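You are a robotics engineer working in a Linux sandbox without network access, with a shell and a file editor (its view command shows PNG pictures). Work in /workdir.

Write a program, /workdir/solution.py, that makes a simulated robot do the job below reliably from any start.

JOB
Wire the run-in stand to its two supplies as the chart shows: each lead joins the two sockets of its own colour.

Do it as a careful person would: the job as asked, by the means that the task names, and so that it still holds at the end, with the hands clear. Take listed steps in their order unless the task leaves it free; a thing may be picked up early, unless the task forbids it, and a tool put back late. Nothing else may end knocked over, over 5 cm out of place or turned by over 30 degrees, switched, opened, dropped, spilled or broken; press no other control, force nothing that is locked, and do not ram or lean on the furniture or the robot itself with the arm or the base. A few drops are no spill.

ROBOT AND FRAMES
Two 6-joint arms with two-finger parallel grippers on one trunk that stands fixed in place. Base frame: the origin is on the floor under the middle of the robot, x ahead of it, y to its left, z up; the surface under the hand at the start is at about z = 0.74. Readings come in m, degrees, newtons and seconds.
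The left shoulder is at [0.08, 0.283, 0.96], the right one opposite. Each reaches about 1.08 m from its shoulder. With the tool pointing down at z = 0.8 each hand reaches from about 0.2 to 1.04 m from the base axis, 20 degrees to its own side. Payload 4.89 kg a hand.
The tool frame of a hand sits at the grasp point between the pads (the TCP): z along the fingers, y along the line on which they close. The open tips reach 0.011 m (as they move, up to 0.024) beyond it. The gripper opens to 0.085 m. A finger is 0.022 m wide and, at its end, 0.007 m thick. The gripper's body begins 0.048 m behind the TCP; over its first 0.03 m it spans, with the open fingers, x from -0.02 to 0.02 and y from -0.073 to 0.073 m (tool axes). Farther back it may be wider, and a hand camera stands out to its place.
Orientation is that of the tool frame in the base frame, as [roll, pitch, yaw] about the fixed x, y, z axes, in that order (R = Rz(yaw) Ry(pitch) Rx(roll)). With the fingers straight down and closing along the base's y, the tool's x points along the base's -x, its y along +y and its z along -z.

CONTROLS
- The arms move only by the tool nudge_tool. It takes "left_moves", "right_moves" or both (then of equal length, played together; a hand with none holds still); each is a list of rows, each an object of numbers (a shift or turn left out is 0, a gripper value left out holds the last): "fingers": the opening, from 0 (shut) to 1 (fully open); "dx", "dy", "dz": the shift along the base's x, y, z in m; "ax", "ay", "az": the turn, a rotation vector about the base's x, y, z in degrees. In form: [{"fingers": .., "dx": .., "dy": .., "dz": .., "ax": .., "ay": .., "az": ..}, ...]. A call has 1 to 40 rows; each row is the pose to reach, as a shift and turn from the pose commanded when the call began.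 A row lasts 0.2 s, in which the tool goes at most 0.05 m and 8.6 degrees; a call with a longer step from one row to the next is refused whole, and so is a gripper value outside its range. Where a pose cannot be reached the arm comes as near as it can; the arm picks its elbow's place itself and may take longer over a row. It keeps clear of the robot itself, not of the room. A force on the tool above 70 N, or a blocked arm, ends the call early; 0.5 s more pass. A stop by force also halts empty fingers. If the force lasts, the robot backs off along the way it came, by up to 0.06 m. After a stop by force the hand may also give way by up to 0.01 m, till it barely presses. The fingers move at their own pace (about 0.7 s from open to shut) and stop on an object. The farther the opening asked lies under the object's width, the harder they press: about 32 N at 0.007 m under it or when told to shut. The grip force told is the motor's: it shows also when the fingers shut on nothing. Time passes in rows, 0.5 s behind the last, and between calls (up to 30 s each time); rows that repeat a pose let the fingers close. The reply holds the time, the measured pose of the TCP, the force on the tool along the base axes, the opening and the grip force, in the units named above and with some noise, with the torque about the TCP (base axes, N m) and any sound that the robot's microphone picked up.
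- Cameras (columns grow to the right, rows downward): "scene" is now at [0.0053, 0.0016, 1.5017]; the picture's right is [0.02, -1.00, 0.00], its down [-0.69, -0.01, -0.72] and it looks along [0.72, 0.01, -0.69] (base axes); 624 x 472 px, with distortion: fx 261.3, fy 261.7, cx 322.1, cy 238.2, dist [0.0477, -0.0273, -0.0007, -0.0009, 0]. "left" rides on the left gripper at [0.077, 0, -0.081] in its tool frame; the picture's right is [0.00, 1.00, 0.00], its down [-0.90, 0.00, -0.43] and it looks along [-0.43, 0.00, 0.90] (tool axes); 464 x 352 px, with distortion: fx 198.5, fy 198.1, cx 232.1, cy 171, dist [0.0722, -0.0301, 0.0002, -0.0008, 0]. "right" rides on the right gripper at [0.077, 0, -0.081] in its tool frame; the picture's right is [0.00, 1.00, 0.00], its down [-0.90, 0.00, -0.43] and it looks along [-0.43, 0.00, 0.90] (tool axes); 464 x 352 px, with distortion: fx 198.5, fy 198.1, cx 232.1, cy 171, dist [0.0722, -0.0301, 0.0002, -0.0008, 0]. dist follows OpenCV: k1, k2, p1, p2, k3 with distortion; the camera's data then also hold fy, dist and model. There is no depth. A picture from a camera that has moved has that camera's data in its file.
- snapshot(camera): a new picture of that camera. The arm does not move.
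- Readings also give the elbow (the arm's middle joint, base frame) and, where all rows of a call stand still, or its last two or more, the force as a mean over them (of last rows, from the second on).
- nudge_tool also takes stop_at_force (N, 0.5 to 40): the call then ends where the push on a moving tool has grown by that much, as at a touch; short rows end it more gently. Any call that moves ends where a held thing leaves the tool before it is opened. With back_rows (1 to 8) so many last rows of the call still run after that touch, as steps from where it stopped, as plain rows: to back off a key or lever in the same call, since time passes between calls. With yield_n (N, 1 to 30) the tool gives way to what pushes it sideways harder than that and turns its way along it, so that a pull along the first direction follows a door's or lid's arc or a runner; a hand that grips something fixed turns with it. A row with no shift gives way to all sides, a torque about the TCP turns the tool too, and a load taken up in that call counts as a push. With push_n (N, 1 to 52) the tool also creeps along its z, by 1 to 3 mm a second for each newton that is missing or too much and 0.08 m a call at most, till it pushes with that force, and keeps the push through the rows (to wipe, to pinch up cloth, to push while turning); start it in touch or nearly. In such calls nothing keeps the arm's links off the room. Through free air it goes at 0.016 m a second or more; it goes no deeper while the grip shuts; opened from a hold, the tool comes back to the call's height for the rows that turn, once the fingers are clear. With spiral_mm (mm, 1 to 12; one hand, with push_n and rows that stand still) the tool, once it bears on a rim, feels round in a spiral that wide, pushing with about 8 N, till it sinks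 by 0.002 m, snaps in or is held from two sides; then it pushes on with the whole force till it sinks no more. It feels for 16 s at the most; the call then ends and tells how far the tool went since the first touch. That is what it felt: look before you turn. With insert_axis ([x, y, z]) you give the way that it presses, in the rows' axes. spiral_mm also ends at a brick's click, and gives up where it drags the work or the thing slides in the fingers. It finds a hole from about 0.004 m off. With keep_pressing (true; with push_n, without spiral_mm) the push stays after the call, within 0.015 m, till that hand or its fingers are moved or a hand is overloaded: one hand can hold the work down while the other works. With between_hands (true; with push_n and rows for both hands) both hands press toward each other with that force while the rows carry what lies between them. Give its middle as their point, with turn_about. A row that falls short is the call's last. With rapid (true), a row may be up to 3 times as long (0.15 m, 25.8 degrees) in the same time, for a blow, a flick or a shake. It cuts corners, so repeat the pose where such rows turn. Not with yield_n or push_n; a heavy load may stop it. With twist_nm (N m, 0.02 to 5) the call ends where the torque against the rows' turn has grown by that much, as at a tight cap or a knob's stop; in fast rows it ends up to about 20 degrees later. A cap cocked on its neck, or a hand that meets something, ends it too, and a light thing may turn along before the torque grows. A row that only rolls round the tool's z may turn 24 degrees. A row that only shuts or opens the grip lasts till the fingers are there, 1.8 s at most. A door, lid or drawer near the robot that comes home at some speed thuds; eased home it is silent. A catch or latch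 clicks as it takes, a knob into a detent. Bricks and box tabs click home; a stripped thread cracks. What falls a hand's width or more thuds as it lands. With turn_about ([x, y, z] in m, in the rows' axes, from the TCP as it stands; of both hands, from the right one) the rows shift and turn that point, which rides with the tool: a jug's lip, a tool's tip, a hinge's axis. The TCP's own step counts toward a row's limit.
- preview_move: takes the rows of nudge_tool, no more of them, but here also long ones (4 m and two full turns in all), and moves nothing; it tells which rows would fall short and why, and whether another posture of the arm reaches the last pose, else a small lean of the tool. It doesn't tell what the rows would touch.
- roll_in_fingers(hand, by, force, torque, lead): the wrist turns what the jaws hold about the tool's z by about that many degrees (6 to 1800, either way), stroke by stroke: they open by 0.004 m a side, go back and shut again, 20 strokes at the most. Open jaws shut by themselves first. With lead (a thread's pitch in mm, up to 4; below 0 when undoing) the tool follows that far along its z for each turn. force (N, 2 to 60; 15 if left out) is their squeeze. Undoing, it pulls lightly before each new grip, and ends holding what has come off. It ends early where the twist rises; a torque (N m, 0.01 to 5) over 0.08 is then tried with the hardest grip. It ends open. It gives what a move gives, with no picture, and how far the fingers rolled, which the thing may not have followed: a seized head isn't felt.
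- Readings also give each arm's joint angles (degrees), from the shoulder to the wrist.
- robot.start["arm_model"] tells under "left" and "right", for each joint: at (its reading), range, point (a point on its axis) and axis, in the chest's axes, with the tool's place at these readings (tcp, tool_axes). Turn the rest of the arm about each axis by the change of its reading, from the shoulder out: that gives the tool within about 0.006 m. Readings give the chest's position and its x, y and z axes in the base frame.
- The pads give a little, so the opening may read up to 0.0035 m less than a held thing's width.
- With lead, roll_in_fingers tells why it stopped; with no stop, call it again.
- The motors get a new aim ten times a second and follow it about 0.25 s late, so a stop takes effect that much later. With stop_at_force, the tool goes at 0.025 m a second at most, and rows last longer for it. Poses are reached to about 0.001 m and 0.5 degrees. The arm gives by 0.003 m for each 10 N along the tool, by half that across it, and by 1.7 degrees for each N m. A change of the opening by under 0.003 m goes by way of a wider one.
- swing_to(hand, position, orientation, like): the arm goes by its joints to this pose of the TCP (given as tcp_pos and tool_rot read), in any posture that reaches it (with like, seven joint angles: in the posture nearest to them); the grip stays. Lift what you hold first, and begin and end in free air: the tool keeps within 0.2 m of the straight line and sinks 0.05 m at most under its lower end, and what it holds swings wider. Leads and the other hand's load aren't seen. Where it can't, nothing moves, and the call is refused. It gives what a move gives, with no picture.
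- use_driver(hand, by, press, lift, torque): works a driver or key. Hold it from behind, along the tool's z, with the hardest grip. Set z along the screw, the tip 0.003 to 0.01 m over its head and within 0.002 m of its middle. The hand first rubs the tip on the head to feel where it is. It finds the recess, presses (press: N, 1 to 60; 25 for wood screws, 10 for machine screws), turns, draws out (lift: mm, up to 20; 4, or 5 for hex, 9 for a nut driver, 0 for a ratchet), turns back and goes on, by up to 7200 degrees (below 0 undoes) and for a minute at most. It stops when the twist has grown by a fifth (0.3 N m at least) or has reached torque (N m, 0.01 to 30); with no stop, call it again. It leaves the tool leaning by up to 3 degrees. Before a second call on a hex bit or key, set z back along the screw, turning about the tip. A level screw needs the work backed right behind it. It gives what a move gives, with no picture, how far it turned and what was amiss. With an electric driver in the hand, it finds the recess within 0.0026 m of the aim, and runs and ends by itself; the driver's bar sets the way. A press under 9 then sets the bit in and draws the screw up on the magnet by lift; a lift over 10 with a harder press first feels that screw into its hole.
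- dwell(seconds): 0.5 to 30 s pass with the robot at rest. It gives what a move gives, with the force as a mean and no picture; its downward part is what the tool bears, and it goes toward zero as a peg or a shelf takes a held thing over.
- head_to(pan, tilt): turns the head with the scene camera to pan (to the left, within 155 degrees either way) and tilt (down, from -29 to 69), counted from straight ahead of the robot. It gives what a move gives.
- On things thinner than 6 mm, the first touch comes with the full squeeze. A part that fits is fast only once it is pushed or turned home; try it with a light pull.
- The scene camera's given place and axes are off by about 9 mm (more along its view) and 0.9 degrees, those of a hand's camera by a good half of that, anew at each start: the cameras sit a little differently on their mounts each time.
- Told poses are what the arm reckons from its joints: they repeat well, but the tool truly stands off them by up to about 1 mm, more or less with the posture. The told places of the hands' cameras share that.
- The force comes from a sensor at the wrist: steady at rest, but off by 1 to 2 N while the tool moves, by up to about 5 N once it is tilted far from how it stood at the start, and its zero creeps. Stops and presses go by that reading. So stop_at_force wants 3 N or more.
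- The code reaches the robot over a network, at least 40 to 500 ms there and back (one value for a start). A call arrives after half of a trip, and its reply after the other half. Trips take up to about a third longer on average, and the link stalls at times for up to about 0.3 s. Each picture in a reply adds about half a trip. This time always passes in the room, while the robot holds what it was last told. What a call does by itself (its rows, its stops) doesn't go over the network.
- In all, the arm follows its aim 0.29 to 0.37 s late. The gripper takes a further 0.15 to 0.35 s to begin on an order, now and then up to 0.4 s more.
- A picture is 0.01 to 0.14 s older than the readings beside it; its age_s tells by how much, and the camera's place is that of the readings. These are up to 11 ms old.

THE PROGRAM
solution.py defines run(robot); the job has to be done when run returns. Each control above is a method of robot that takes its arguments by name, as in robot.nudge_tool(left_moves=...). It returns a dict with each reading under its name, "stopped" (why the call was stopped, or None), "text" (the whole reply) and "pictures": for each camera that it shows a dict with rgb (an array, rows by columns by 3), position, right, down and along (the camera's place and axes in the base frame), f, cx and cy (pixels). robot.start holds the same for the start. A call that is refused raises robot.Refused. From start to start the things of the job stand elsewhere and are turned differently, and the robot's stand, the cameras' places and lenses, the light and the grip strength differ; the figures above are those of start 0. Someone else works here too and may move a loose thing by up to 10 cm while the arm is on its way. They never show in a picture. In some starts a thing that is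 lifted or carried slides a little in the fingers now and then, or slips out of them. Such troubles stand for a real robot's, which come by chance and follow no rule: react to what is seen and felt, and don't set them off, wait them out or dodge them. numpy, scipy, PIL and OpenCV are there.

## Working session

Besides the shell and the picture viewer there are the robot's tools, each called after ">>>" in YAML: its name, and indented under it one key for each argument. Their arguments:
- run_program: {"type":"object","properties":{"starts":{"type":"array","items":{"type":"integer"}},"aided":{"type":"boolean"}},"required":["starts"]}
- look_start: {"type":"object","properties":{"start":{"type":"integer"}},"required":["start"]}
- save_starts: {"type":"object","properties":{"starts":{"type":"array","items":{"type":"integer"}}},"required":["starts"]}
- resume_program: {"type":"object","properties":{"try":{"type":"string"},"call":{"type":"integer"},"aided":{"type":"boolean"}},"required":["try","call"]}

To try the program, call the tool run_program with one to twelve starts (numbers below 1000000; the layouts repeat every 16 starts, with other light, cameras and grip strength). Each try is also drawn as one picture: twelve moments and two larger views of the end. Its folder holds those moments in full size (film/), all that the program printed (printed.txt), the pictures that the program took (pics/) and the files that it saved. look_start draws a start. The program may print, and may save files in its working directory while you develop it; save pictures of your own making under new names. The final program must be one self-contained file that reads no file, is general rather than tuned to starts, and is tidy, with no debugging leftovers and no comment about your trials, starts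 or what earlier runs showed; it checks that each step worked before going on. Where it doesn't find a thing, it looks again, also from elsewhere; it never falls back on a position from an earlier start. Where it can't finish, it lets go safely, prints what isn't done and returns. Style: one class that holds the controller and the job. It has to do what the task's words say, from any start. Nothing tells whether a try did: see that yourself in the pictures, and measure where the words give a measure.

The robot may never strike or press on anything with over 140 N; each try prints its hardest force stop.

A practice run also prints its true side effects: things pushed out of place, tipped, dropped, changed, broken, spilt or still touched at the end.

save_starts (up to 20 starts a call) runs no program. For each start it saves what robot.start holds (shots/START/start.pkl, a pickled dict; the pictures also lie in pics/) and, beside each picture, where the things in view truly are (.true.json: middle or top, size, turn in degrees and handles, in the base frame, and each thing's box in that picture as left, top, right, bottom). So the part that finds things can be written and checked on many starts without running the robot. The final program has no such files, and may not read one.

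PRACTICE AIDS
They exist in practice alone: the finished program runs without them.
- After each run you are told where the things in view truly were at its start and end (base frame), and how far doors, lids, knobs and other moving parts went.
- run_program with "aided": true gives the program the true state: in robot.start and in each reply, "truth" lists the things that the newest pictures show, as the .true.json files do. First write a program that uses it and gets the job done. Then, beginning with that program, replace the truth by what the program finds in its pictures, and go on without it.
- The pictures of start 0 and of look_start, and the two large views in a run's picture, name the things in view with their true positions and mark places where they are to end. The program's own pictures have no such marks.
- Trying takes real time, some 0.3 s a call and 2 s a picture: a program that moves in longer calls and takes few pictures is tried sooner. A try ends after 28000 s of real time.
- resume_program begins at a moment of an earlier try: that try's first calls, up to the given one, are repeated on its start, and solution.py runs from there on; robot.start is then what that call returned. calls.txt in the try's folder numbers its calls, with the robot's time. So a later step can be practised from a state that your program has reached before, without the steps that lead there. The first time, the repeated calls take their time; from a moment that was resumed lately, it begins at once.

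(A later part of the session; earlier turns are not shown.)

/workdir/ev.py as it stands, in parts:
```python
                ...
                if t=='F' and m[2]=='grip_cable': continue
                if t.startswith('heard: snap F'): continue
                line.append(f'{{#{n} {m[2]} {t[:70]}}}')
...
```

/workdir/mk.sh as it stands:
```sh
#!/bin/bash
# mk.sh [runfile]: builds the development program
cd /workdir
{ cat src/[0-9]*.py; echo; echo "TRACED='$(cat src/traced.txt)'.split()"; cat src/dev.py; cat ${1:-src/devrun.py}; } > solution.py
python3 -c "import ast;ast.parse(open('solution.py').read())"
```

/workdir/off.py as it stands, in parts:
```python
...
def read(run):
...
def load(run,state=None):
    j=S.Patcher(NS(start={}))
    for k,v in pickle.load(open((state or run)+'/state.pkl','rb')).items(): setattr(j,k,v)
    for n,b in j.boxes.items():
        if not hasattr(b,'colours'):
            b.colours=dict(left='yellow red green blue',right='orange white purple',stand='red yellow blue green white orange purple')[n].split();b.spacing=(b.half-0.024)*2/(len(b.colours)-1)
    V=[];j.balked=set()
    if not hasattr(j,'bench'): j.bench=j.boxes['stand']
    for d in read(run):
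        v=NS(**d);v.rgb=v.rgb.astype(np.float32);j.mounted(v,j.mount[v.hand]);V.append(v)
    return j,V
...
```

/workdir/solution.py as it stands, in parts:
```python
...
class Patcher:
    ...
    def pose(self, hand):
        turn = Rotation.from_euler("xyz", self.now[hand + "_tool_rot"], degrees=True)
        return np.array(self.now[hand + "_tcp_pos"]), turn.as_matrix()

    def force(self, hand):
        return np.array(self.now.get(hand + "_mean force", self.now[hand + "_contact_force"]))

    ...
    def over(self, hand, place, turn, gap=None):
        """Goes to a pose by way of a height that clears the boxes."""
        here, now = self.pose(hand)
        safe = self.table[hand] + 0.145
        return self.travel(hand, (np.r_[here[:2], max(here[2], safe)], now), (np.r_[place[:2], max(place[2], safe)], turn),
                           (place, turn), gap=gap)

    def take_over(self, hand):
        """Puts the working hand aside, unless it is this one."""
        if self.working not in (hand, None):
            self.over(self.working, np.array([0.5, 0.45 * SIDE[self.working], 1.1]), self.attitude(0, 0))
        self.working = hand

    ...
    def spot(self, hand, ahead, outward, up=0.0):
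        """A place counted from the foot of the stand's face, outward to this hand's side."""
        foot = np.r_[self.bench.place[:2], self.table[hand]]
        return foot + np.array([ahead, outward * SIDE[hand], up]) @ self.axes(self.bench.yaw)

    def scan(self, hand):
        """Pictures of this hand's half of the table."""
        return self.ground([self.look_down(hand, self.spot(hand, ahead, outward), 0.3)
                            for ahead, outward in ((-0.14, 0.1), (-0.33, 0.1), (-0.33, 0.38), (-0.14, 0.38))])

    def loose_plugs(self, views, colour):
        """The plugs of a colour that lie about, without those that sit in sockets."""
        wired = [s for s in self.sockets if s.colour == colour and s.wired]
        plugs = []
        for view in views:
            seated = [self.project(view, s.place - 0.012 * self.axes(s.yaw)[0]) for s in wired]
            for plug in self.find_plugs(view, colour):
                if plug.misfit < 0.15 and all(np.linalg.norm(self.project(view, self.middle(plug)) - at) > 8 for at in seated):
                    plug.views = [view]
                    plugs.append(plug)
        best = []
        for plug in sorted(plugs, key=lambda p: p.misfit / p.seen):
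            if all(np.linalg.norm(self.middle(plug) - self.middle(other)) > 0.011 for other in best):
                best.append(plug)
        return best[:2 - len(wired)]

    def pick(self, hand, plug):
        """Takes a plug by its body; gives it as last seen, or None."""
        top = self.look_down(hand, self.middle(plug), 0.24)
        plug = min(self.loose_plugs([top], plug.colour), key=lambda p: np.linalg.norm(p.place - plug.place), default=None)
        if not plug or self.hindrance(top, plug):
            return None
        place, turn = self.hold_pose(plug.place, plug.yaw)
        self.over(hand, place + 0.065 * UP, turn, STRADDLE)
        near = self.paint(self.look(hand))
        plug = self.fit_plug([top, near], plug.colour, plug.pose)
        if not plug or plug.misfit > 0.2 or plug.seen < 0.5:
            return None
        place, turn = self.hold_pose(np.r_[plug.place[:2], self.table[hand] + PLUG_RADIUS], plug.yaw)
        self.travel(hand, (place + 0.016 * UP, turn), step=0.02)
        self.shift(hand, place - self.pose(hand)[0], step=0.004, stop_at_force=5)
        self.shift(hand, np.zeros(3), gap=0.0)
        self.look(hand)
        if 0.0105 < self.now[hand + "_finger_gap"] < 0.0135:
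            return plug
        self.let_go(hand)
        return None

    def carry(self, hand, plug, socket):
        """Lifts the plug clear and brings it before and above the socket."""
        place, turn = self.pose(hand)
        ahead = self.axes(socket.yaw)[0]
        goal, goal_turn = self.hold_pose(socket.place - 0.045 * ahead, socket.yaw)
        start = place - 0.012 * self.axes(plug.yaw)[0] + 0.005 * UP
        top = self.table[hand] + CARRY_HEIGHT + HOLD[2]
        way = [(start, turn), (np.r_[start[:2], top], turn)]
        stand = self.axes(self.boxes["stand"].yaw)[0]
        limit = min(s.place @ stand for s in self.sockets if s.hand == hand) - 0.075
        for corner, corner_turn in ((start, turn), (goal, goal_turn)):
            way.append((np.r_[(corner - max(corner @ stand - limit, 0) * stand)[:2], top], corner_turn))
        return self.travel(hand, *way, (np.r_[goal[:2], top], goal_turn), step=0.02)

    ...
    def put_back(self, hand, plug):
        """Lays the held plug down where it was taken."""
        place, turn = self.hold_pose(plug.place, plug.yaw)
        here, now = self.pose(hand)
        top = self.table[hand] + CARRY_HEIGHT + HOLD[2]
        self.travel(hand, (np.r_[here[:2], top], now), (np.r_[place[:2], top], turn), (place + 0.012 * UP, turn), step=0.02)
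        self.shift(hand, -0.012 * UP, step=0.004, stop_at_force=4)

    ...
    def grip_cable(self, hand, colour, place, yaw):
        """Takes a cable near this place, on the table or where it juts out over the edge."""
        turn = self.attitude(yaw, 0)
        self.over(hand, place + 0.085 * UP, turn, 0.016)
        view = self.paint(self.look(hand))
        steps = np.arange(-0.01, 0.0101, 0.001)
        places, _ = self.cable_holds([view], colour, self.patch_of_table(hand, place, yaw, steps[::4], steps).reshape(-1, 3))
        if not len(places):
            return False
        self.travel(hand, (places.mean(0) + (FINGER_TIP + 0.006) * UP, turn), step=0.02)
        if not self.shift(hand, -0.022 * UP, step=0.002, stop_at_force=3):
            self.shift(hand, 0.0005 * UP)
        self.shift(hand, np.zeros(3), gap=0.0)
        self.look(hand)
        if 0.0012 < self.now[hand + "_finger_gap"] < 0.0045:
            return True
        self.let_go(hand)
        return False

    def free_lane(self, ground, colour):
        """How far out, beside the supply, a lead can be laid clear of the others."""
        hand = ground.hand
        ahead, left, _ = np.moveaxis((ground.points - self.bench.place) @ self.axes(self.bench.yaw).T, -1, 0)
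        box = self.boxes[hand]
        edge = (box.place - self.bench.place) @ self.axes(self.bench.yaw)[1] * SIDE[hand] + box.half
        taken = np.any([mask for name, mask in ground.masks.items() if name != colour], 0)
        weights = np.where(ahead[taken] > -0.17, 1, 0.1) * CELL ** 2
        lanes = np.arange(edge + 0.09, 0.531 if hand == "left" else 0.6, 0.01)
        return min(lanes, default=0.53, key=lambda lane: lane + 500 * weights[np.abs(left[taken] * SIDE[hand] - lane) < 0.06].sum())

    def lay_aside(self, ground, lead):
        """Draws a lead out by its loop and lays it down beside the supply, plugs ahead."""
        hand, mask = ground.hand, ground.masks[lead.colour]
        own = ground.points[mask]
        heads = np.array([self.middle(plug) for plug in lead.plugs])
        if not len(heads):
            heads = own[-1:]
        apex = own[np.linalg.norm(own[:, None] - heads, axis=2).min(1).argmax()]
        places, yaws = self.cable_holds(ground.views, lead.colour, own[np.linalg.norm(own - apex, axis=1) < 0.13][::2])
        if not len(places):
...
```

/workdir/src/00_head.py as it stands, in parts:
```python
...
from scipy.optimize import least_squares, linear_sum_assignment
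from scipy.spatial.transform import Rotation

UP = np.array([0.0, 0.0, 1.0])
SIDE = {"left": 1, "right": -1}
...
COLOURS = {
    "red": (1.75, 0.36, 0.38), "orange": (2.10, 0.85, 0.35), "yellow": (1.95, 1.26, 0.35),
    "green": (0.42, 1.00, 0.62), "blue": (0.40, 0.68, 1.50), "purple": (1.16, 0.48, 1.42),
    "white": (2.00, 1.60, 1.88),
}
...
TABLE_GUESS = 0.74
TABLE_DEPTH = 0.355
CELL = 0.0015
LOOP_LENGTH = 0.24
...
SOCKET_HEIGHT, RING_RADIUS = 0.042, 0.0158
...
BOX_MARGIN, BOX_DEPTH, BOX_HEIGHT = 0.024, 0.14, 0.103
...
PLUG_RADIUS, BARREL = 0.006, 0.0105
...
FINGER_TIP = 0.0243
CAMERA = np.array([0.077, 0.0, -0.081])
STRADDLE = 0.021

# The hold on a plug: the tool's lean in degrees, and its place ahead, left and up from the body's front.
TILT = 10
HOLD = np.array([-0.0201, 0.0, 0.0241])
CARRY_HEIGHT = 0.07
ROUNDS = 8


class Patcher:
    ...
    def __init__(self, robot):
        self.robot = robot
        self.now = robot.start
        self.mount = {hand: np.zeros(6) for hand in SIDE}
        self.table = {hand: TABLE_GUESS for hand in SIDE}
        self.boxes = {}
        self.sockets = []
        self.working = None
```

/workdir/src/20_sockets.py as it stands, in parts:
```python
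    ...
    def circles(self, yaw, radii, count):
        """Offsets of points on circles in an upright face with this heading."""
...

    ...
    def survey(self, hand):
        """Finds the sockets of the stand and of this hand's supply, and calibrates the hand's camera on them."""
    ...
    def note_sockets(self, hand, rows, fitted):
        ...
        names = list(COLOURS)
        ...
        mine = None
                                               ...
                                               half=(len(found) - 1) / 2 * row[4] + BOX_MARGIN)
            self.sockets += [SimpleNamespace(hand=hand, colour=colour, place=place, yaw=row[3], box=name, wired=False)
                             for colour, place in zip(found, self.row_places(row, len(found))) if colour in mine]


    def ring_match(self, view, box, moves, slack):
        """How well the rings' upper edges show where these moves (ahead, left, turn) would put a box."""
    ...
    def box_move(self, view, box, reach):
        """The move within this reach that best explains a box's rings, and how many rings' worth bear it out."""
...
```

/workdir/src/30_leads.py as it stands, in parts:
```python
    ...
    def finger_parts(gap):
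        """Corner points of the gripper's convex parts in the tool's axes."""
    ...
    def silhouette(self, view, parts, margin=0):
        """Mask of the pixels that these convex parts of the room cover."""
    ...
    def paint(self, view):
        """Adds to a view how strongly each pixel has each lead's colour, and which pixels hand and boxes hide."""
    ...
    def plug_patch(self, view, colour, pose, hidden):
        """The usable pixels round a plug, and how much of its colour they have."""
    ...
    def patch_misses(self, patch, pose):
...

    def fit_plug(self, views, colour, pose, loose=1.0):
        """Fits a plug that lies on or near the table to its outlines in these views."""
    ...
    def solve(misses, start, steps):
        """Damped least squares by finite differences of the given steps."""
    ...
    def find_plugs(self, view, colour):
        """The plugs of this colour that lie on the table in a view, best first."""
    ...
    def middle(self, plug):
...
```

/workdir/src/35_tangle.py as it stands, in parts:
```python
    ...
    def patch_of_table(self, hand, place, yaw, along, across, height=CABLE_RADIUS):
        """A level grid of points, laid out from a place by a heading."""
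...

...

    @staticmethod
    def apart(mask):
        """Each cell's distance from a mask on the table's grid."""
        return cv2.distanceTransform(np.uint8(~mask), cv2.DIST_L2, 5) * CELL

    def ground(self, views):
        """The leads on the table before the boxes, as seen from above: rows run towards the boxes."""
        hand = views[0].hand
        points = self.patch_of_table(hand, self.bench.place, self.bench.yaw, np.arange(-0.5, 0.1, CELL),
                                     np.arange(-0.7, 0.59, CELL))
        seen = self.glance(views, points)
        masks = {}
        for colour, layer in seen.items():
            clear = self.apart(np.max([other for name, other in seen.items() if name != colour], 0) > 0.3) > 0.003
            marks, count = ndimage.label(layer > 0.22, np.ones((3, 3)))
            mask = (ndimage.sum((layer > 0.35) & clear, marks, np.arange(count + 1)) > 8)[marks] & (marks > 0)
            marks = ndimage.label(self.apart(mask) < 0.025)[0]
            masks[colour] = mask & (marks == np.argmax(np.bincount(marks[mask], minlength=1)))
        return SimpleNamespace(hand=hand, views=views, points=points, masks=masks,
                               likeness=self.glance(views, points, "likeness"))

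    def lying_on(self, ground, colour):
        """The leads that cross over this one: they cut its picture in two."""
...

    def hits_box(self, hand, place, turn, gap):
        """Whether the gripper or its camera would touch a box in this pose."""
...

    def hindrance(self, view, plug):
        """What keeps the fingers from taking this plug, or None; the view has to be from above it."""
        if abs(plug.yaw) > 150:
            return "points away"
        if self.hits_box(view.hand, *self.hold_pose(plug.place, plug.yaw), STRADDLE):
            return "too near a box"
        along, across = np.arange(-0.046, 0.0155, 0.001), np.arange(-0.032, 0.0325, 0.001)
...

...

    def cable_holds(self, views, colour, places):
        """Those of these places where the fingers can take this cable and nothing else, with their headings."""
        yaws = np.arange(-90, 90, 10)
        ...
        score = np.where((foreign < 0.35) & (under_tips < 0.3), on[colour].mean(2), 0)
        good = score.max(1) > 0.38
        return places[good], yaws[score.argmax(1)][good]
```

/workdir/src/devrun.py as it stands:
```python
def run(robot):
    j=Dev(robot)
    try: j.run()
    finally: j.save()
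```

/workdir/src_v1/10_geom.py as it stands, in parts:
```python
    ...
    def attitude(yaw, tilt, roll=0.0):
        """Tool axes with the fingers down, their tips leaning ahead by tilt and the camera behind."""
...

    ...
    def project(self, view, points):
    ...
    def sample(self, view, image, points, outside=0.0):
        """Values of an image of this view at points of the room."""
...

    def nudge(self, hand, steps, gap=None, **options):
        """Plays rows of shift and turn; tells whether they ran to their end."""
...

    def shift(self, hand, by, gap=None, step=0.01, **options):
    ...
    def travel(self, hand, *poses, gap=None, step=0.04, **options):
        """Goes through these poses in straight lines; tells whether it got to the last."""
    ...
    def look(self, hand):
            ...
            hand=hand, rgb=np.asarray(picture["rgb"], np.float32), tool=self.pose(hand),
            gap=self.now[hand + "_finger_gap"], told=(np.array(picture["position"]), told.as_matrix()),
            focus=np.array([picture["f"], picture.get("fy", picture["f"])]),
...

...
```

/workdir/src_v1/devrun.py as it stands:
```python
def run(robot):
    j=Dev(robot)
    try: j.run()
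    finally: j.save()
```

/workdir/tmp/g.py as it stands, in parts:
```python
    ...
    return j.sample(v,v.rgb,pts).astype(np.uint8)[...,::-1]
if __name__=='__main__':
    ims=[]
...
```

```bash
cd /workdir && python3 - <<'E'
p='src/00_head.py';s=open(p).read()
s=s.replace("from scipy.spatial.transform","from scipy.sparse.csgraph import dijkstra, minimum_spanning_tree\nfrom scipy.spatial.distance import cdist\nfrom scipy.spatial.transform")
s=s.replace("TABLE_DEPTH = 0.355\n","")
s=s.replace("STRADDLE = 0.021\n","""STRADDLE = 0.021

# The arm (m): its shoulder, the wrist's distance behind the fingers, and how far apart the two may get.
SHOULDER, WRIST, REACH = np.array([0.06, 0.42, 0.96]), 0.242, 0.9
""")
s=s.replace("ROUNDS = 8\n","\nTRIES_PER_LEAD = 9\n")
s=s.replace("""        self.working = None
""","""        self.bench = None
        self.tries = dict.fromkeys(COLOURS, 0)
        self.laid = dict.fromkeys(COLOURS, 0)
        self.balked = set()
        self.working = None
""")
open(p,'w').write(s)

p='src/20_sockets.py';s=open(p).read()
s=s.replace("box=name, wired=False)\n","box=name,\n                                             wired=False, doubted=False)\n")
s+='''
    def follow_box(self, view, name):
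        """Takes note if a box no longer stands where it stood."""
        box = self.boxes[name]
        move, score = self.box_move(view, box, 0.12)
        stayed = self.box_move(view, box, 0.0)[1] if np.abs(move).max() > 0.01 else score
        if np.hypot(*move[:2]) + box.half * np.radians(abs(move[2])) < 0.0035 or score < max(stayed, 0.1 * len(box.colours)):
            return
        place, yaw = box.place + move[:2] @ self.axes(box.yaw)[:2], box.yaw + move[2]
        for socket in self.sockets:
            if socket.box == name:
                socket.place = place + (socket.place - box.place) @ self.axes(box.yaw).T @ self.axes(yaw)
                socket.yaw += move[2]
                socket.doubted = False
        box.place, box.yaw = place, yaw

    def find_hole(self, view, socket):
        """How far to the left of its known place a socket's hole shows; None if it doesn't show."""
        steps = np.arange(-0.005, 0.0051, 0.00025)
        across = np.stack(np.meshgrid(steps, steps, indexing="ij"), -1).reshape(-1, 2)
        places = socket.place + across @ self.axes(socket.yaw)[1:]
        rings = self.circles(socket.yaw, [0.0005, 0.0015, 0.0045, 0.005], 16)
        seen = self.sample(view, view.rgb.max(2), places[:, None, None] + rings)
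        contrast = np.percentile(seen[:, 2:], 25, (1, 2)) - seen[:, :2].mean((1, 2))
        return across[contrast.argmax(), 0] if contrast.max() > 12 else None
'''
s=s.replace('''        stayed = self.box_move(view, box, 0.0)[1] if np.abs(move).max() > 0.01 else score
        if np.hypot(*move[:2]) + box.half * np.radians(abs(move[2])) < 0.0035 or score < max(stayed, 0.1 * len(box.colours)):
''','''        stayed = self.ring_match(view, box, np.zeros((1, 3)), 0.0012)[0]
        if score < max(1.6 * stayed, 0.1 * len(box.colours)):
''')
open(p,'w').write(s)

p='src/35_tangle.py';s=open(p).read()
a=s.index('    def hits_box');b=s.index('    def hindrance')
s=s[:a]+'''    @staticmethod
    def along_lead(points, starts):
        """How far each point of a lead is from the nearest of these places, going along the cable."""
        gaps = cdist(points, points)
        links = np.maximum(np.where(gaps < 0.012, gaps, 0), minimum_spanning_tree(gaps).toarray())
        return dijkstra(links, directed=False, indices=cdist(starts, points).argmin(1), min_only=True)

    def box_room(self, hand, place, turn, but=None):
        """The least room between the boxes and the opened gripper or its camera in this pose."""
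        camera = CAMERA + 0.025 * np.array([(x, y, z) for x in (-1, 1) for y in (-1, 1) for z in (-1, 1)])
        parts = [(p[:, None] * share + p[None] * (1 - share)).reshape(-1, 3)
                 for p in self.finger_parts(STRADDLE) + [camera] for share in (0.5, 0.25)]
        points = place + np.concatenate(parts) @ turn.T
        rooms = []
        for name, box in self.boxes.items():
            if name != but:
                ahead, left, _ = ((points - box.place) @ self.axes(box.yaw).T).T
                rooms.append(np.max([-ahead, ahead - BOX_DEPTH, np.abs(left) - box.half,
                                     points[:, 2] - self.table[hand] - BOX_HEIGHT], 0).min())
        return min(rooms)

'''+s[b:]
s=s.replace('''        if abs(plug.yaw) > 150:
            return "points away"
        if self.hits_box(view.hand, *self.hold_pose(plug.place, plug.yaw), STRADDLE):
''','''        if abs(plug.yaw) > 150 or abs(plug.yaw - self.bearing(view.hand, plug.place)) > 155:
            return "points away"
        if self.box_room(view.hand, *self.hold_pose(plug.place, plug.yaw)) < 0.004:
''')
open(p,'w').write(s)

p='src/10_geom.py';s=open(p).read()
s=s.replace('''    def nudge(self''','''    @staticmethod
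    def bearing(hand, place):
        """The heading from a hand's shoulder to a place."""
        x, y, _ = place - SHOULDER * (1, SIDE[hand], 1)
        return np.degrees(np.arctan2(y, x))

    @staticmethod
    def overreach(hand, place, turn):
        """By how much this pose would stretch the arm too far."""
        return max(np.linalg.norm(place - WRIST * turn[:, 2] - SHOULDER * (1, SIDE[hand], 1)) - REACH, 0)

    def nudge(self''')
s=s.replace('''    @staticmethod
    def distort''','''    @staticmethod
    def spin(axis, angle):
        return Rotation.from_rotvec(axis * angle, degrees=True).as_matrix()

    @staticmethod
    def distort''')
open(p,'w').write(s)
E
cat > src/40_job.py <<'E'

    # ---------------------------------------------------------------- looking about

    def spot(self, hand, ahead, outward, up=0.0):
        """A place counted from the foot of the stand's face, outward to this hand's side."""
        foot = np.r_[self.bench.place[:2], self.table[hand]]
        return foot + np.array([ahead, outward * SIDE[hand], up]) @ self.axes(self.bench.yaw)

    def located(self, hand, places):
        """How far ahead of the stand's face these places are, and how far outward."""
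        ahead, left, _ = self.axes(self.bench.yaw)
        return (places - self.bench.place) @ ahead, (places - self.bench.place) @ left * SIDE[hand]

    def over(self, hand, place, turn, gap=None):
        """Goes to a pose by way of a height that clears the boxes."""
        here, now = self.pose(hand)
        safe = self.table[hand] + 0.145
        return self.travel(hand, (np.r_[here[:2], max(here[2], safe)], now), (np.r_[place[:2], max(place[2], safe)], turn),
                           (place, turn), gap=gap)

    def take_over(self, hand):
        """Puts the working hand aside, unless it is this one."""
        if self.working not in (hand, None):
            self.over(self.working, np.array([0.5, 0.45 * SIDE[self.working], 1.1]), self.attitude(0, 0))
        self.working = hand

    def look_down(self, hand, spot, height, tilt=-8):
        """A picture from above a spot on the table, or from as near to it as the arm gets."""
        turn = self.attitude(self.bench.yaw, tilt)
        place = np.r_[spot[:2], self.table[hand] + height] - turn @ CAMERA
        place -= self.overreach(hand, place, turn) * self.axes(self.bearing(hand, place))[0]
        self.over(hand, place, turn, STRADDLE)
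        return self.paint(self.look(hand))

    def scan(self, hand):
        """Pictures of this hand's half of the table."""
        return self.ground([self.look_down(hand, self.spot(hand, ahead, outward), 0.3)
                            for ahead, outward in ((-0.14, 0.1), (-0.33, 0.1), (-0.33, 0.38), (-0.14, 0.38))])

    def loose_plugs(self, views, colour):
        """The plugs of a colour that lie about, without those that sit in sockets."""
        wired = [s for s in self.sockets if s.colour == colour and s.wired]
        plugs = []
        for view in views:
            seated = [self.project(view, s.place - 0.012 * self.axes(s.yaw)[0]) for s in wired]
            for plug in self.find_plugs(view, colour):
                if plug.misfit < 0.15 and all(np.linalg.norm(self.project(view, self.middle(plug)) - at) > 8 for at in seated):
                    plug.view = view
                    plugs.append(plug)
        best = []
        for plug in sorted(plugs, key=lambda p: p.misfit / p.seen):
            if all(np.linalg.norm(self.middle(plug) - self.middle(other)) > 0.011 for other in best):
                best.append(plug)
        return best[:2 - len(wired)]

    def plug_offset(self, view, colour, place, yaw, ways, hidden):
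        """How far along these ways from a place a level plug shows; None if it doesn't show."""
        def pose(offset):
            return np.r_[place + offset @ ways, yaw, 0]

        offset = np.zeros(len(ways))
        for _ in range(3):
            patch = self.plug_patch(view, colour, pose(offset), hidden)
            if not patch:
                return None
            offset = self.solve(lambda x: self.patch_misses(patch, pose(x)), offset, np.full(len(ways), 1e-4))
        return offset @ ways if patch.own.sum() > 20 else None

    def sticks_out(self, view, socket):
        """How far the plug in a socket is short of home; None if no plug shows there."""
        ahead = self.axes(socket.yaw)[:1]
        ring = self.silhouette(view, [socket.place + self.circles(socket.yaw, [RING_RADIUS], 16)[0]], 1)
        offset = self.plug_offset(view, socket.colour, socket.place, socket.yaw, ahead, view.fingers | ring)
        return None if offset is None else -offset @ ahead[0]

    def inspect(self, hand):
        """Looks at the boxes' faces: whether they have moved, and whether the plugs still sit home."""
        view = self.look_down(hand, self.spot(hand, -0.1, 0.15), 0.25, 15)
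        for name in (hand, "stand"):
            self.follow_box(view, name)
        for socket in self.sockets:
            if socket.hand == hand and socket.wired:
                self.sticks_out(view, socket)

    # ---------------------------------------------------------------- handling a plug

    def hold_pose(self, place, yaw, roll=0.0):
        """The tool's pose when it holds a plug that has this place and heading, rolled about the plug's axis."""
        axes = self.axes(yaw)
        spin = self.spin(axes[0], roll)
        return place + spin @ (HOLD @ axes), spin @ self.attitude(yaw, TILT)

    def roll_for(self, socket):
        """The least roll that keeps the gripper off the neighbouring box and the socket within reach."""
        def cost(roll):
            pose = self.hold_pose(socket.place, socket.yaw, roll)
            return (abs(roll) + 5000 * max(0.012 - self.box_room(socket.hand, *pose, but=socket.box), 0)
                    + 2000 * self.overreach(socket.hand, *pose))

        return min(range(-30, 31, 5), key=cost)

    def grip_plug(self, hand):
        self.shift(hand, np.zeros(3), gap=0.0)
        return self.holds_plug(hand)

    def holds_plug(self, hand):
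        return 0.0105 < self.now[hand + "_finger_gap"] < 0.0135

    def let_go(self, hand):
        self.shift(hand, np.zeros(3), gap=STRADDLE)
        place, turn = self.pose(hand)
        self.travel(hand, (place - 0.035 * turn[:, 2], turn), step=0.015)

    def pick(self, hand, plug):
        """Takes a plug by its body; gives it as last seen, or None."""
        top = self.look_down(hand, self.middle(plug), 0.24)
        plug = min(self.loose_plugs([top], plug.colour), key=lambda p: np.linalg.norm(p.place - plug.place), default=None)
        if not plug or self.hindrance(top, plug):
            return None
        place, turn = self.hold_pose(plug.place, plug.yaw)
        self.over(hand, place + 0.065 * UP, turn, STRADDLE)
        near = self.paint(self.look(hand))
        plug = self.fit_plug([top, near], plug.colour, plug.pose)
        if not plug or plug.misfit > 0.2 or plug.seen < 0.5:
            return None
        place, turn = self.hold_pose(np.r_[plug.place[:2], self.table[hand] + PLUG_RADIUS], plug.yaw)
        if self.travel(hand, (place + 0.016 * UP, turn), step=0.02):
            self.shift(hand, place - self.pose(hand)[0], step=0.004, stop_at_force=5)
            if self.pose(hand)[0][2] < place[2] + 0.003 and self.grip_plug(hand):
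                return plug
        self.let_go(hand)
        return None

    def carry(self, hand, plug, socket, roll):
        """Lifts the plug clear and brings it before and above the socket."""
        place, turn = self.pose(hand)
        goal, goal_turn = self.hold_pose(socket.place - 0.045 * self.axes(socket.yaw)[0], socket.yaw, roll)
        start = place - 0.012 * self.axes(plug.yaw)[0] + 0.005 * UP
        top = self.table[hand] + CARRY_HEIGHT + HOLD[2]
        way = [(start, turn), (np.r_[start[:2], top], turn)]
        ahead = self.axes(self.bench.yaw)[0]
        limit = min(s.place @ ahead for s in self.sockets if s.hand == hand) - 0.075
        for corner, corner_turn in ((start, turn), (goal, goal_turn)):
            way.append((np.r_[(corner - max(corner @ ahead - limit, 0) * ahead)[:2], top], corner_turn))
        return self.travel(hand, *way, (np.r_[goal[:2], top], goal_turn), step=0.02) and self.holds_plug(hand)

    def held_offset(self, hand, socket, roll):
        """How the held plug is shifted from its intended place in the fingers; None if it isn't seen."""
        view = self.paint(self.look(hand))
        place, turn = view.tool
        front = place - self.hold_pose(np.zeros(3), socket.yaw, roll)[0]
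        ways = np.array([self.axes(socket.yaw)[0], turn[:, 1]])
        return self.plug_offset(view, socket.colour, front, socket.yaw, ways, view.hidden)

    def push_home(self, hand, home, turn, ahead):
        """Pushes the held plug straight ahead; tells whether it snapped in."""
        for _ in range(2):
            here = self.pose(hand)[0]
            self.travel(hand, (here + ((home - here) @ ahead + 0.009) * ahead, turn), step=0.002, stop_at_force=22)
            if "snap" in self.now["text"]:
                return True
        return False

    def insert(self, hand, socket, roll):
        """Puts the held plug into a socket, feeling for the hole if the straight way fails."""
        offset = self.held_offset(hand, socket, roll)
        if offset is None:
            return False
        ahead, left, _ = self.axes(socket.yaw)
        home, turn = self.hold_pose(socket.place - offset + max(offset @ ahead, 0) * ahead, socket.yaw, roll)
        back = (0.018 + max(offset @ ahead, 0)) * ahead
        self.travel(hand, (home - back, turn), step=0.012)
        aside = self.find_hole(self.look(hand), socket)
        if aside is None and not socket.doubted:
            socket.doubted = True
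        else:
            if abs(aside or 0) > 0.0015:
                home = home + aside * left
                self.travel(hand, (home - back, turn))
            if self.push_home(hand, home, turn, ahead):
                return True
            self.travel(hand, (home - back, turn), step=0.005)
            self.look(hand)
            if self.holds_plug(hand):
                self.shift(hand, 0.012 * ahead, step=0.002, stop_at_force=4)
                self.nudge(hand, np.zeros((3, 6)), push_n=16, spiral_mm=5, insert_axis=ahead.tolist())
                if "snap" in self.now["text"] or self.push_home(hand, home, turn, ahead):
                    return True
        self.travel(hand, (home - 0.035 * ahead, turn), step=0.005)
        return False

    def put_back(self, hand, plug):
        """Lays the held plug down where it was taken."""
        place, turn = self.hold_pose(plug.place, plug.yaw)
        here, now = self.pose(hand)
        top = self.table[hand] + CARRY_HEIGHT + HOLD[2]
        away = np.r_[here[:2], top] - 0.03 * self.axes(self.bench.yaw)[0]
        self.travel(hand, (away, now), (np.r_[place[:2], top], turn), (place + 0.012 * UP, turn), step=0.02)
        self.shift(hand, -0.012 * UP, step=0.004, stop_at_force=4)

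    def plug_in(self, hand, plug, socket):
        plug = self.pick(hand, plug)
        if not plug:
            self.balked.add(socket.colour)
            return False
        roll = self.roll_for(socket)
        socket.wired = bool(self.carry(hand, plug, socket, roll) and self.insert(hand, socket, roll))
        if not socket.wired and self.now[hand + "_finger_gap"] > 0.002:
            self.put_back(hand, plug)
        self.let_go(hand)
        return socket.wired

    # ---------------------------------------------------------------- handling a cable

    def grip_cable(self, hand, colour, place, yaw):
        """Takes a cable near this place, on the table or where it juts out over the edge."""
        turn = self.attitude(yaw, 0)
        self.over(hand, place + 0.085 * UP, turn, 0.016)
        view = self.paint(self.look(hand))
        steps = np.arange(-0.01, 0.0101, 0.001)
        places, _ = self.cable_holds([view], colour, self.patch_of_table(hand, place, yaw, steps[::4], steps).reshape(-1, 3))
        if not len(places):
            return False
        self.travel(hand, (places.mean(0) + (FINGER_TIP + 0.006) * UP, turn), step=0.02)
        if not self.shift(hand, -0.022 * UP, step=0.002, stop_at_force=3):
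            self.shift(hand, 0.0005 * UP)
        self.shift(hand, np.zeros(3), gap=0.0)
        self.look(hand)
        if 0.0012 < self.now[hand + "_finger_gap"] < 0.0045:
            return True
        self.let_go(hand)
        return False

    def lay_down(self, hand, hang, end, yaw, turn, lean):
        """Lifts the held cable till its plugs hang free, and trails them onto the table so that they point this way."""
        here, now = self.pose(hand)
        ahead, left, _ = self.axes(yaw)
        level = self.table[hand] + FINGER_TIP
        top = level + hang + 0.05
        inward = self.axes(self.bench.yaw)[0] * max(-0.29 - self.located(hand, here)[0], 0)
        way = [(np.r_[(here + inward)[:2], top], now), (np.r_[end[:2], top], self.spin(left, -0.5 * lean) @ turn)]
        for reach, height, share in ((1.3, 1.12, 0.5), (0.9, 0.94, 0.5), (0.57, 0.69, 0.7), (0.29, 0.41, 1), (0, 0.12, 1)):
            place = end + reach * min(hang, LOOP_LENGTH) * ahead
            way.append((np.r_[place[:2], level + height * hang], self.spin(left, -share * lean) @ turn))
        done = self.travel(hand, way[0], step=0.015) and self.travel(hand, *way[1:], step=0.02)
        self.look(hand)
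        self.let_go(hand)
        return done

    def free_lane(self, ground, colour):
        """How far out, beside the supply, a lead can be laid clear of the others."""
        hand = ground.hand
        taken = np.any([mask for name, mask in ground.masks.items() if name != colour], 0)
        ahead, outward = self.located(hand, ground.points[taken])
        weights = np.where(ahead > -0.2, 1, 0.1) * CELL ** 2
        edge = self.located(hand, self.boxes[hand].place)[1] + self.boxes[hand].half
        lanes = np.arange(edge + 0.09, 0.511 if hand == "left" else 0.6, 0.01)
        return min(lanes, default=0.51, key=lambda lane: lane + 500 * weights[np.abs(outward - lane) < 0.06].sum())

    def holds_on(self, ground, lead):
        """A lead's points, their distance along it from its loose plugs, and the cable's heading where it can be taken."""
        own = ground.points[ground.masks[lead.colour]][::3]
        heads = [self.middle(plug) for plug in lead.plugs]
        if not heads:
            seated = [s.place for s in self.sockets if s.colour == lead.colour and s.wired]
            heads = [own[self.along_lead(own, seated).argmax()] if seated else own[-1]]
        return own, np.mean(heads, 0), self.along_lead(own, heads), self.cable_headings(ground.views, lead.colour, own)

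    def lay_aside(self, ground, lead):
        """Draws a lead out by its loop and lays it down beside the supply, plugs ahead."""
        hand = ground.hand
        own, head, far, yaws = self.holds_on(ground, lead)
        off = np.abs(far - min(far.max(), LOOP_LENGTH))
        k = np.argmin(off + np.isnan(yaws))
        if np.isnan(yaws[k]) or not self.grip_cable(hand, lead.colour, own[k], yaws[k]):
            return False
        here, turn = self.pose(hand)
        x, y, _ = head - own[off.argmin()]
        heading = np.degrees(np.arctan2(y, x))
        draw = np.clip(self.located(hand, here)[0] + 0.33, 0, 0.1)
        drawn = np.r_[(here - draw * self.axes(heading)[0])[:2], self.table[hand] + FINGER_TIP + 0.03]
        self.travel(hand, (drawn, turn), step=0.015)
        square = self.spin(UP, np.clip(self.bench.yaw - heading, -60, 60)) @ turn
        end = self.spot(hand, -0.3, self.free_lane(ground, lead.colour))
        return self.lay_down(hand, LOOP_LENGTH + off[k], end, self.bench.yaw, square, 45)

    def tow(self, ground, lead):
        """Moves the loose end of a half-wired lead to a clear place within the cable's length."""
        hand = ground.hand
        seated = next(s.place for s in self.sockets if s.colour == lead.colour and s.wired)
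        own, head, far, yaws = self.holds_on(ground, lead)
        tether = self.along_lead(own, [seated])
        fit = ~np.isnan(yaws) & (far > 0.05) & (tether > 0.18)
        k = np.argmin(far + ~fit)
        if not fit[k]:
            return False
        hang = far[k] + 0.025
        x, y, _ = (head - own[k]) @ self.axes(yaws[k]).T
        heading = yaws[k] + 180 * (x < 0)
        others = ground.points[np.any([mask for name, mask in ground.masks.items() if name != lead.colour], 0)][::5]

        def cost(ahead, outward, swing):
            end = self.spot(hand, ahead, outward)
            plug = end + (hang - 0.025) * self.axes(self.bench.yaw + swing * SIDE[hand])[0]
            room = np.linalg.norm((others - plug)[:, :2], axis=1).min(initial=0.07)
            strain = max(np.linalg.norm(end - seated) - tether[k] + 0.06, 0)
            astray = max(self.located(hand, plug)[0] + 0.12, 0) + max(self.located(hand, plug)[1] - 0.52, 0)
            return 10 * (strain + astray) - room - 0.1 * np.linalg.norm(end - seated)

        outwards = self.located(hand, seated)[1] + np.arange(0, 0.26, 0.025)
        ahead, outward, swing = min(((a, o, s) for a in np.arange(-0.3, -0.14, 0.025) for o in outwards for s in (30, 60, 90)),
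                                    key=lambda choice: cost(*choice))
        yaw = self.bench.yaw + swing * SIDE[hand]
        by = (yaw - heading + 180) % 360 - 180
        grip = min((yaws[k] - 180, yaws[k], yaws[k] + 180), key=lambda g: max(abs(g), abs(g + by)))
        if not self.grip_cable(hand, lead.colour, own[k], grip):
            return False
        return self.lay_down(hand, hang, self.spot(hand, ahead, outward), yaw, self.attitude(grip + by, 0), 0)

    # ---------------------------------------------------------------- the job

    def open_sockets(self, colour):
        return [s for s in self.sockets if s.colour == colour and not s.wired]

    def first_move(self, free, plugs, sockets):
        """The cost, plug and socket of the best beginning: a short way, on which the cable stays off the other plug."""
        def cost(plug, socket):
            total = np.linalg.norm(socket.place - plug.place)
            for other in plugs:
                if other is not plug:
                    ahead, left, _ = self.axes(plug.yaw)
                    bend = socket.place - 0.08 * self.axes(socket.yaw)[0]
                    path = np.r_[np.linspace(socket.place, bend, 10), np.linspace(bend, plug.place - 0.17 * ahead, 30)]
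                    nearest = min((path - self.middle(other))[:, :2], key=np.linalg.norm)
                    room = np.linalg.norm(nearest) * np.sign(nearest @ left[:2] * ((plug.place - other.place) @ left))
                    total += 20 * max(0.04 - room, 0)
            return total

        return min(((cost(plug, socket), plug, socket) for plug in free for socket in sockets), key=lambda move: move[0])

    def rate(self, ground, colour):
        """How a lead lies, the first move if it can be wired as it lies, and how good a next choice it is."""
        sockets = self.open_sockets(colour)
        plugs = self.loose_plugs(ground.views, colour)
        free = [plug for plug in plugs if not self.hindrance(plug.view, plug)]
        above = self.lying_on(ground, colour) if len(sockets) == 2 and self.laid[colour] < 2 else set()
        move = self.first_move(free, plugs, sockets) if free and not above and colour not in self.balked else None
        if move and len(sockets) == 2 and not self.laid[colour] and (len(free) < 2 or move[0] > 0.33):
            move = None
        loose = {name for name in above if len(self.open_sockets(name)) == 2}
        outward = max((self.located(ground.hand, plug.place)[1] for plug in plugs), default=0)
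        cost = 100 * len(sockets) + 3 * len(loose) + (not move) - 0.1 * outward
        return SimpleNamespace(colour=colour, plugs=plugs, free=len(free), above=above, loose=loose, move=move, cost=cost)

    def advance(self, ground, lead):
        """Wires a lead if it lies well; else brings it to lie well."""
        hand, colour = ground.hand, lead.colour
        self.tries[colour] += 1
        self.balked.discard(colour)
        if lead.move:
            _, plug, socket = lead.move
            if self.plug_in(hand, plug, socket):
                for other in lead.plugs:
                    if other is not plug:
                        self.plug_in(hand, other, self.open_sockets(colour)[0])
                        self.balked.discard(colour)
        elif not ground.masks[colour].any():
            return
        elif len(self.open_sockets(colour)) == 2:
            self.laid[colour] += self.lay_aside(ground, lead)
        else:
            self.tow(ground, lead)

    def wire_all(self):
        """Works lead by lead, the uppermost first, till each hand has looked and found nothing left to do."""
        hand, waited, unchecked = self.working, False, set(SIDE)
        while unchecked:
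            other = "left" if hand == "right" else "right"
            self.take_over(hand)
            self.inspect(hand)
            colours = {s.colour for s in self.sockets
                       if s.hand == hand and not s.wired and self.tries[s.colour] < TRIES_PER_LEAD}
            if not colours:
                unchecked.discard(hand)
                hand, waited = other, True
                continue
            ground = self.scan(hand)
            lead = min((self.rate(ground, colour) for colour in sorted(colours)), key=lambda lead: lead.cost)
            if lead.loose - colours and not waited:
                hand, waited = other, True
                continue
            self.advance(ground, lead)
            waited, unchecked = False, set(SIDE)

    def run(self):
        self.working = "right"
        for hand in SIDE:
            self.take_over(hand)
            self.survey(hand)
        self.bench = SimpleNamespace(place=self.boxes["stand"].place, yaw=self.boxes["stand"].yaw)
        self.wire_all()
        self.take_over(None)
E
python3 - <<'E'
p='/workdir/src/35_tangle.py';s=open(p).read()
s=s.replace('''    def cable_holds(self, views, colour, places):
        """Those of these places where the fingers can take this cable and nothing else, with their headings."""''','''    def cable_headings(self, views, colour, places):
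        """The cable's heading at those of these places where the fingers can take it and nothing else; elsewhere NaN."""''')
s=s.replace('''        good = score.max(1) > 0.38
        return places[good], yaws[score.argmax(1)][good]''','''        return np.where(score.max(1) > 0.38, yaws[score.argmax(1)], np.nan)''')
open(p,'w').write(s)
p='/workdir/src/40_job.py';s=open(p).read()
s=s.replace('''        places, _ = self.cable_holds([view], colour, self.patch_of_table(hand, place, yaw, steps[::4], steps).reshape(-1, 3))
''','''        places = self.patch_of_table(hand, place, yaw, steps[::4], steps).reshape(-1, 3)
        places = places[~np.isnan(self.cable_headings([view], colour, places))]
''')
open(p,'w').write(s)
p='/workdir/off.py';s=open(p).read()
s=s.replace(";j.balked=set()","").replace("if not hasattr(j,'bench')","if j.bench is None")
s=s.replace("        v=NS(**d);","        v=NS(**d);")
open(p,'w').write(s)
E
cat > tmp/f.py <<'E'
import sys,time;sys.path.insert(0,'/workdir')
from off import *
for run in sys.argv[1:]:
    j,V=load('runs/'+run);out=[]
    for i,v in enumerate(V):
        if not v.tag.startswith('insert'): continue
        s=min((s for s in j.sockets if s.hand==v.hand),key=lambda s:np.linalg.norm(s.place-0.04*j.axes(s.yaw)[0]-v.tool[0]))
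        a=j.find_hole(v,s);out.append(f"{v.call}{s.colour[:3]}:{None if a is None else round(a*1000,1)}")
    print(run,*out)
j,V=load('runs/011_start3')
P=[j.paint(v) for v in V if v.tag.startswith('look_down') and v.call>=188][:4]
for s,w in zip(j.sockets,P[0].wired): s.wired=w
g=j.ground(P)
for c in ('red','yellow','blue'):
    t=time.time();l=j.rate(g,c);own,head,far,yaws=j.holds_on(g,l);off=np.abs(far-min(far.max(),.24));k=np.argmin(off+np.isnan(yaws))
    print(c,len(own),far.max(),off[k],own[k],yaws[k],l.free,l.above,time.time()-t)
print([(s.colour,s.box,j.roll_for(s)) for s in j.sockets if j.roll_for(s)])
E
python3 tmp/f.py 011_start7 011_start3 010_start8 010_start15 010_start25
```

```text
011_start7 50ora:0.3 66ora:0.3 121whi:1.0 137whi:0.0 192pur:1.0 208pur:1.5 212pur:1.3 218pur:1.5 249pur:1.3 253pur:1.5 278gre:-0.2 294gre:0.8
011_start3 50whi:0.3 65whi:0.5 120ora:0.5 136ora:-0.2 168gre:0.5 184gre:-0.7 240red:0.8 256red:0.5
010_start8 46pur:-0.2 61pur:-0.2 97ora:0.0 113ora:0.3 149whi:0.0 164whi:0.0 184yel:0.5 199yel:0.8 269blu:0.3 284blu:0.0 354gre:-0.2 370gre:-0.2 406red:-0.5 421red:-0.7
010_start15 50ora:0.3 65ora:0.5 152whi:0.5 167whi:0.0 191blu:0.3 206blu:0.0 225gre:-1.0 241gre:0.3 277yel:-0.7 292yel:0.5 328red:-1.0 345red:-0.5 382pur:0.5 398pur:-0.5
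010_start25 48pur:0.8 52pur:0.8 58pur:0.3 83pur:0.3 98pur:None 102pur:None 108pur:None 133pur:None 137pur:None 143pur:-2.0
red 525 0.22402565513258355 0.00023731828185311055 [0.5584 0.0792 0.7416] -70.0 1 {'green'} 1.5639066696166992
yellow 461 0.227088706591435 0.0013158780564810346 [ 0.5283 -0.0558  0.7416] -60.0 0 {'blue', 'green'} 1.6369197368621826
blue 520 0.2266743484187636 0.00993776360965945 [0.6064 0.0447 0.7416] 80.0 2 {'yellow', 'green'} 1.4475455284118652
[('blue', 'left', -20), ('orange', 'right', 15), ('purple', 'stand', -5)]
```

```bash
cd /workdir && echo "survey pick carry held_offset insert rate hindrance grip_cable free_lane lay_aside lay_down tow plug_in roll_for sticks_out find_hole box_move reseat" > src/traced.txt && cat > mock.py <<'E'
# mock.py RUN [maxcalls]: runs solution.py against stored pictures, to catch coding errors
import sys,os,numpy as np,random
from scipy.spatial.transform import Rotation as R
from off import read
L=read('runs/'+sys.argv[1]);N=int(sys.argv[2]) if len(sys.argv)>2 else 400
random.seed(int(sys.argv[3]) if len(sys.argv)>3 else 0)
class Done(BaseException): pass
class Robot:
    class Refused(Exception): pass
    def __init__(s):
        s.p={'left':np.array([.68,.37,1.0]),'right':np.array([.63,-.28,1.1])};s.r={h:R.from_euler('xyz',[180,0,180],degrees=True) for h in s.p};s.g={h:.085 for h in s.p};s.n=0;s.start=s.reply('')
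    def reply(s,t,stop=None):
        d=dict(text=t,stopped=stop,clock=s.n)
        for h in s.p: d.update({h+'_tcp_pos':s.p[h].round(4).tolist(),h+'_tool_rot':s.r[h].as_euler('xyz',degrees=True).round(1).tolist(),h+'_finger_gap':s.g[h],h+'_contact_force':[0,0,0]})
        s.n+=1
        if s.n>N: raise Done
        return d
    def nudge_tool(s,**k):
        h='left' if 'left_moves' in k else 'right';rows=k[h+'_moves'];assert 1<=len(rows)<=40
        a=np.array([[r[x] for x in('dx','dy','dz','ax','ay','az')] for r in rows]);assert np.isfinite(a).all()
        b=np.vstack([np.zeros(6),a]);assert np.linalg.norm(np.diff(b[:,:3],axis=0),axis=1).max()<=0.05
        q=R.from_rotvec(b[:,3:],degrees=True);assert np.degrees((q[1:]*q[:-1].inv()).magnitude()).max()<=8.6
        s.p[h]=s.p[h]+a[-1,:3];s.r[h]=q[-1]*s.r[h]
        if 'fingers' in rows[-1]:
            g=rows[-1]['fingers']*.085
            s.g[h]=g if g>0 else (0.012 if s.g[h]>0.02 else 0.0027)
        return s.reply('heard: snap' if k.get('stop_at_force')==22 and random.random()<0.5 else '')
    def snapshot(s,camera):
        h=camera
        cost=lambda d:np.linalg.norm(d['tool'][0]-s.p[h])+0.2*(R.from_matrix(d['tool'][1])*s.r[h].inv()).magnitude()+1e-6*d['call']
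        d=min((d for d in L if d['cam']==h),key=cost);e,F=d['told']
        return dict(s.reply(''),pictures={h:dict(rgb=d['rgb'],position=e,right=F[:,0],down=F[:,1],along=F[:,2],f=d['focus'][0],fy=d['focus'][1],cx=d['centre'][0],cy=d['centre'][1],dist=d['dist'])})
src=open('solution.py').read();os.makedirs('tmp/mock',exist_ok=True);os.chdir('tmp/mock')
if os.path.exists('log.pkl'): os.remove('log.pkl')
G={'__name__':'sol'};exec(compile(src,'/workdir/solution.py','exec'),G)
try: G['run'](Robot())
except Done: print('mock ended')
E
./mk.sh && time python3 mock.py 011_start7 420 && grep -v '^  #' tmp/mock/trace.txt | cut -d' ' -f1 | sort | uniq -c
```

```text
real 80 cpu 83 sim 418 wired 4
mock ended
      2 adjust
     36 box_move
      4 carry
      4 find_hole
      9 free_lane
     11 grip_cable
      4 held_offset
     85 hindrance
      4 insert
     11 lay_aside
      9 lay_down
      7 pick
      7 plug_in
     44 rate
      4 roll_for
     32 sticks_out
      2 survey
numpy/_core/fromnumeric.py:3860: RuntimeWarning: Mean of empty slice.
  return _methods._mean(a, axis=axis, dtype=dtype,
numpy/_core/_methods.py:136: RuntimeWarning: invalid value encountered in divide
  ret = um.true_divide(

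real	1m20.512s
user	1m21.169s
sys	0m2.152s
```

```bash
cd /workdir && timeout 250 python3 -W error mock.py 011_start7 420 2>&1 | tail -22 | grep -A1 solution.py | tail -8; python3 - <<'E'
import sys;sys.path.insert(0,'/workdir')
from off import *
j,V=load('runs/010_start10')
P=[j.paint(v) for v in V if v.tag.startswith('look_down') and v.call>=91][:2]
for s,w in zip(j.sockets,P[0].wired): s.wired=w
g=j.ground(P);l=j.rate(g,'yellow');print(l.free,len(l.plugs),[(p.place,p.yaw) for p in l.plugs],[s.place for s in j.sockets if s.colour=='yellow' and s.wired])
j.grip_cable=lambda *a:(print('grip',a),True)[1];j.lay_down=lambda *a:print('lay',a)
j.tow(g,l)
l.plugs=[];j.tow(g,l)
E
```

```text
  File "/workdir/solution.py", line 815, in pick
    near = self.paint(self.look(hand))
  File "/workdir/solution.py", line 430, in paint
    mat = np.median(rgb[matlike if matlike.sum() > 500 else ~view.hidden], 0)
1 1 [(array([0.7595, 0.1628, 0.7454]), np.float64(5.076509052164454))] [array([0.8041, 0.1338, 0.7814])]
grip ('left', 'yellow', array([0.6966, 0.1585, 0.7412]), np.float64(0.0))
lay ('left', np.float64(0.07621320343559643), array([0.5051, 0.1584, 0.7394]), np.float64(30.08448243818191), array([[-0.8653, -0.5013,  0.    ],
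       [-0.5013,  0.8653,  0.    ],
       [ 0.    ,  0.    , -1.    ]]), 0)
grip ('left', 'yellow', array([0.7131, 0.16  , 0.7412]), np.float64(0.0))
lay ('left', np.float64(0.07610660171779825), array([0.5051, 0.1584, 0.7394]), np.float64(30.08448243818191), array([[-0.8653, -0.5013,  0.    ],
       [-0.5013,  0.8653,  0.    ],
       [ 0.    ,  0.    , -1.    ]]), 0)
```

```bash
cd /workdir && sed -i 's/mat = np.median(rgb\[matlike if matlike.sum() > 500 else ~view.hidden\], 0)/mat = np.median(rgb[matlike if matlike.sum() > 500 else ~hand], 0)/' src/30_leads.py && ./mk.sh
```

```text
(no output)
```

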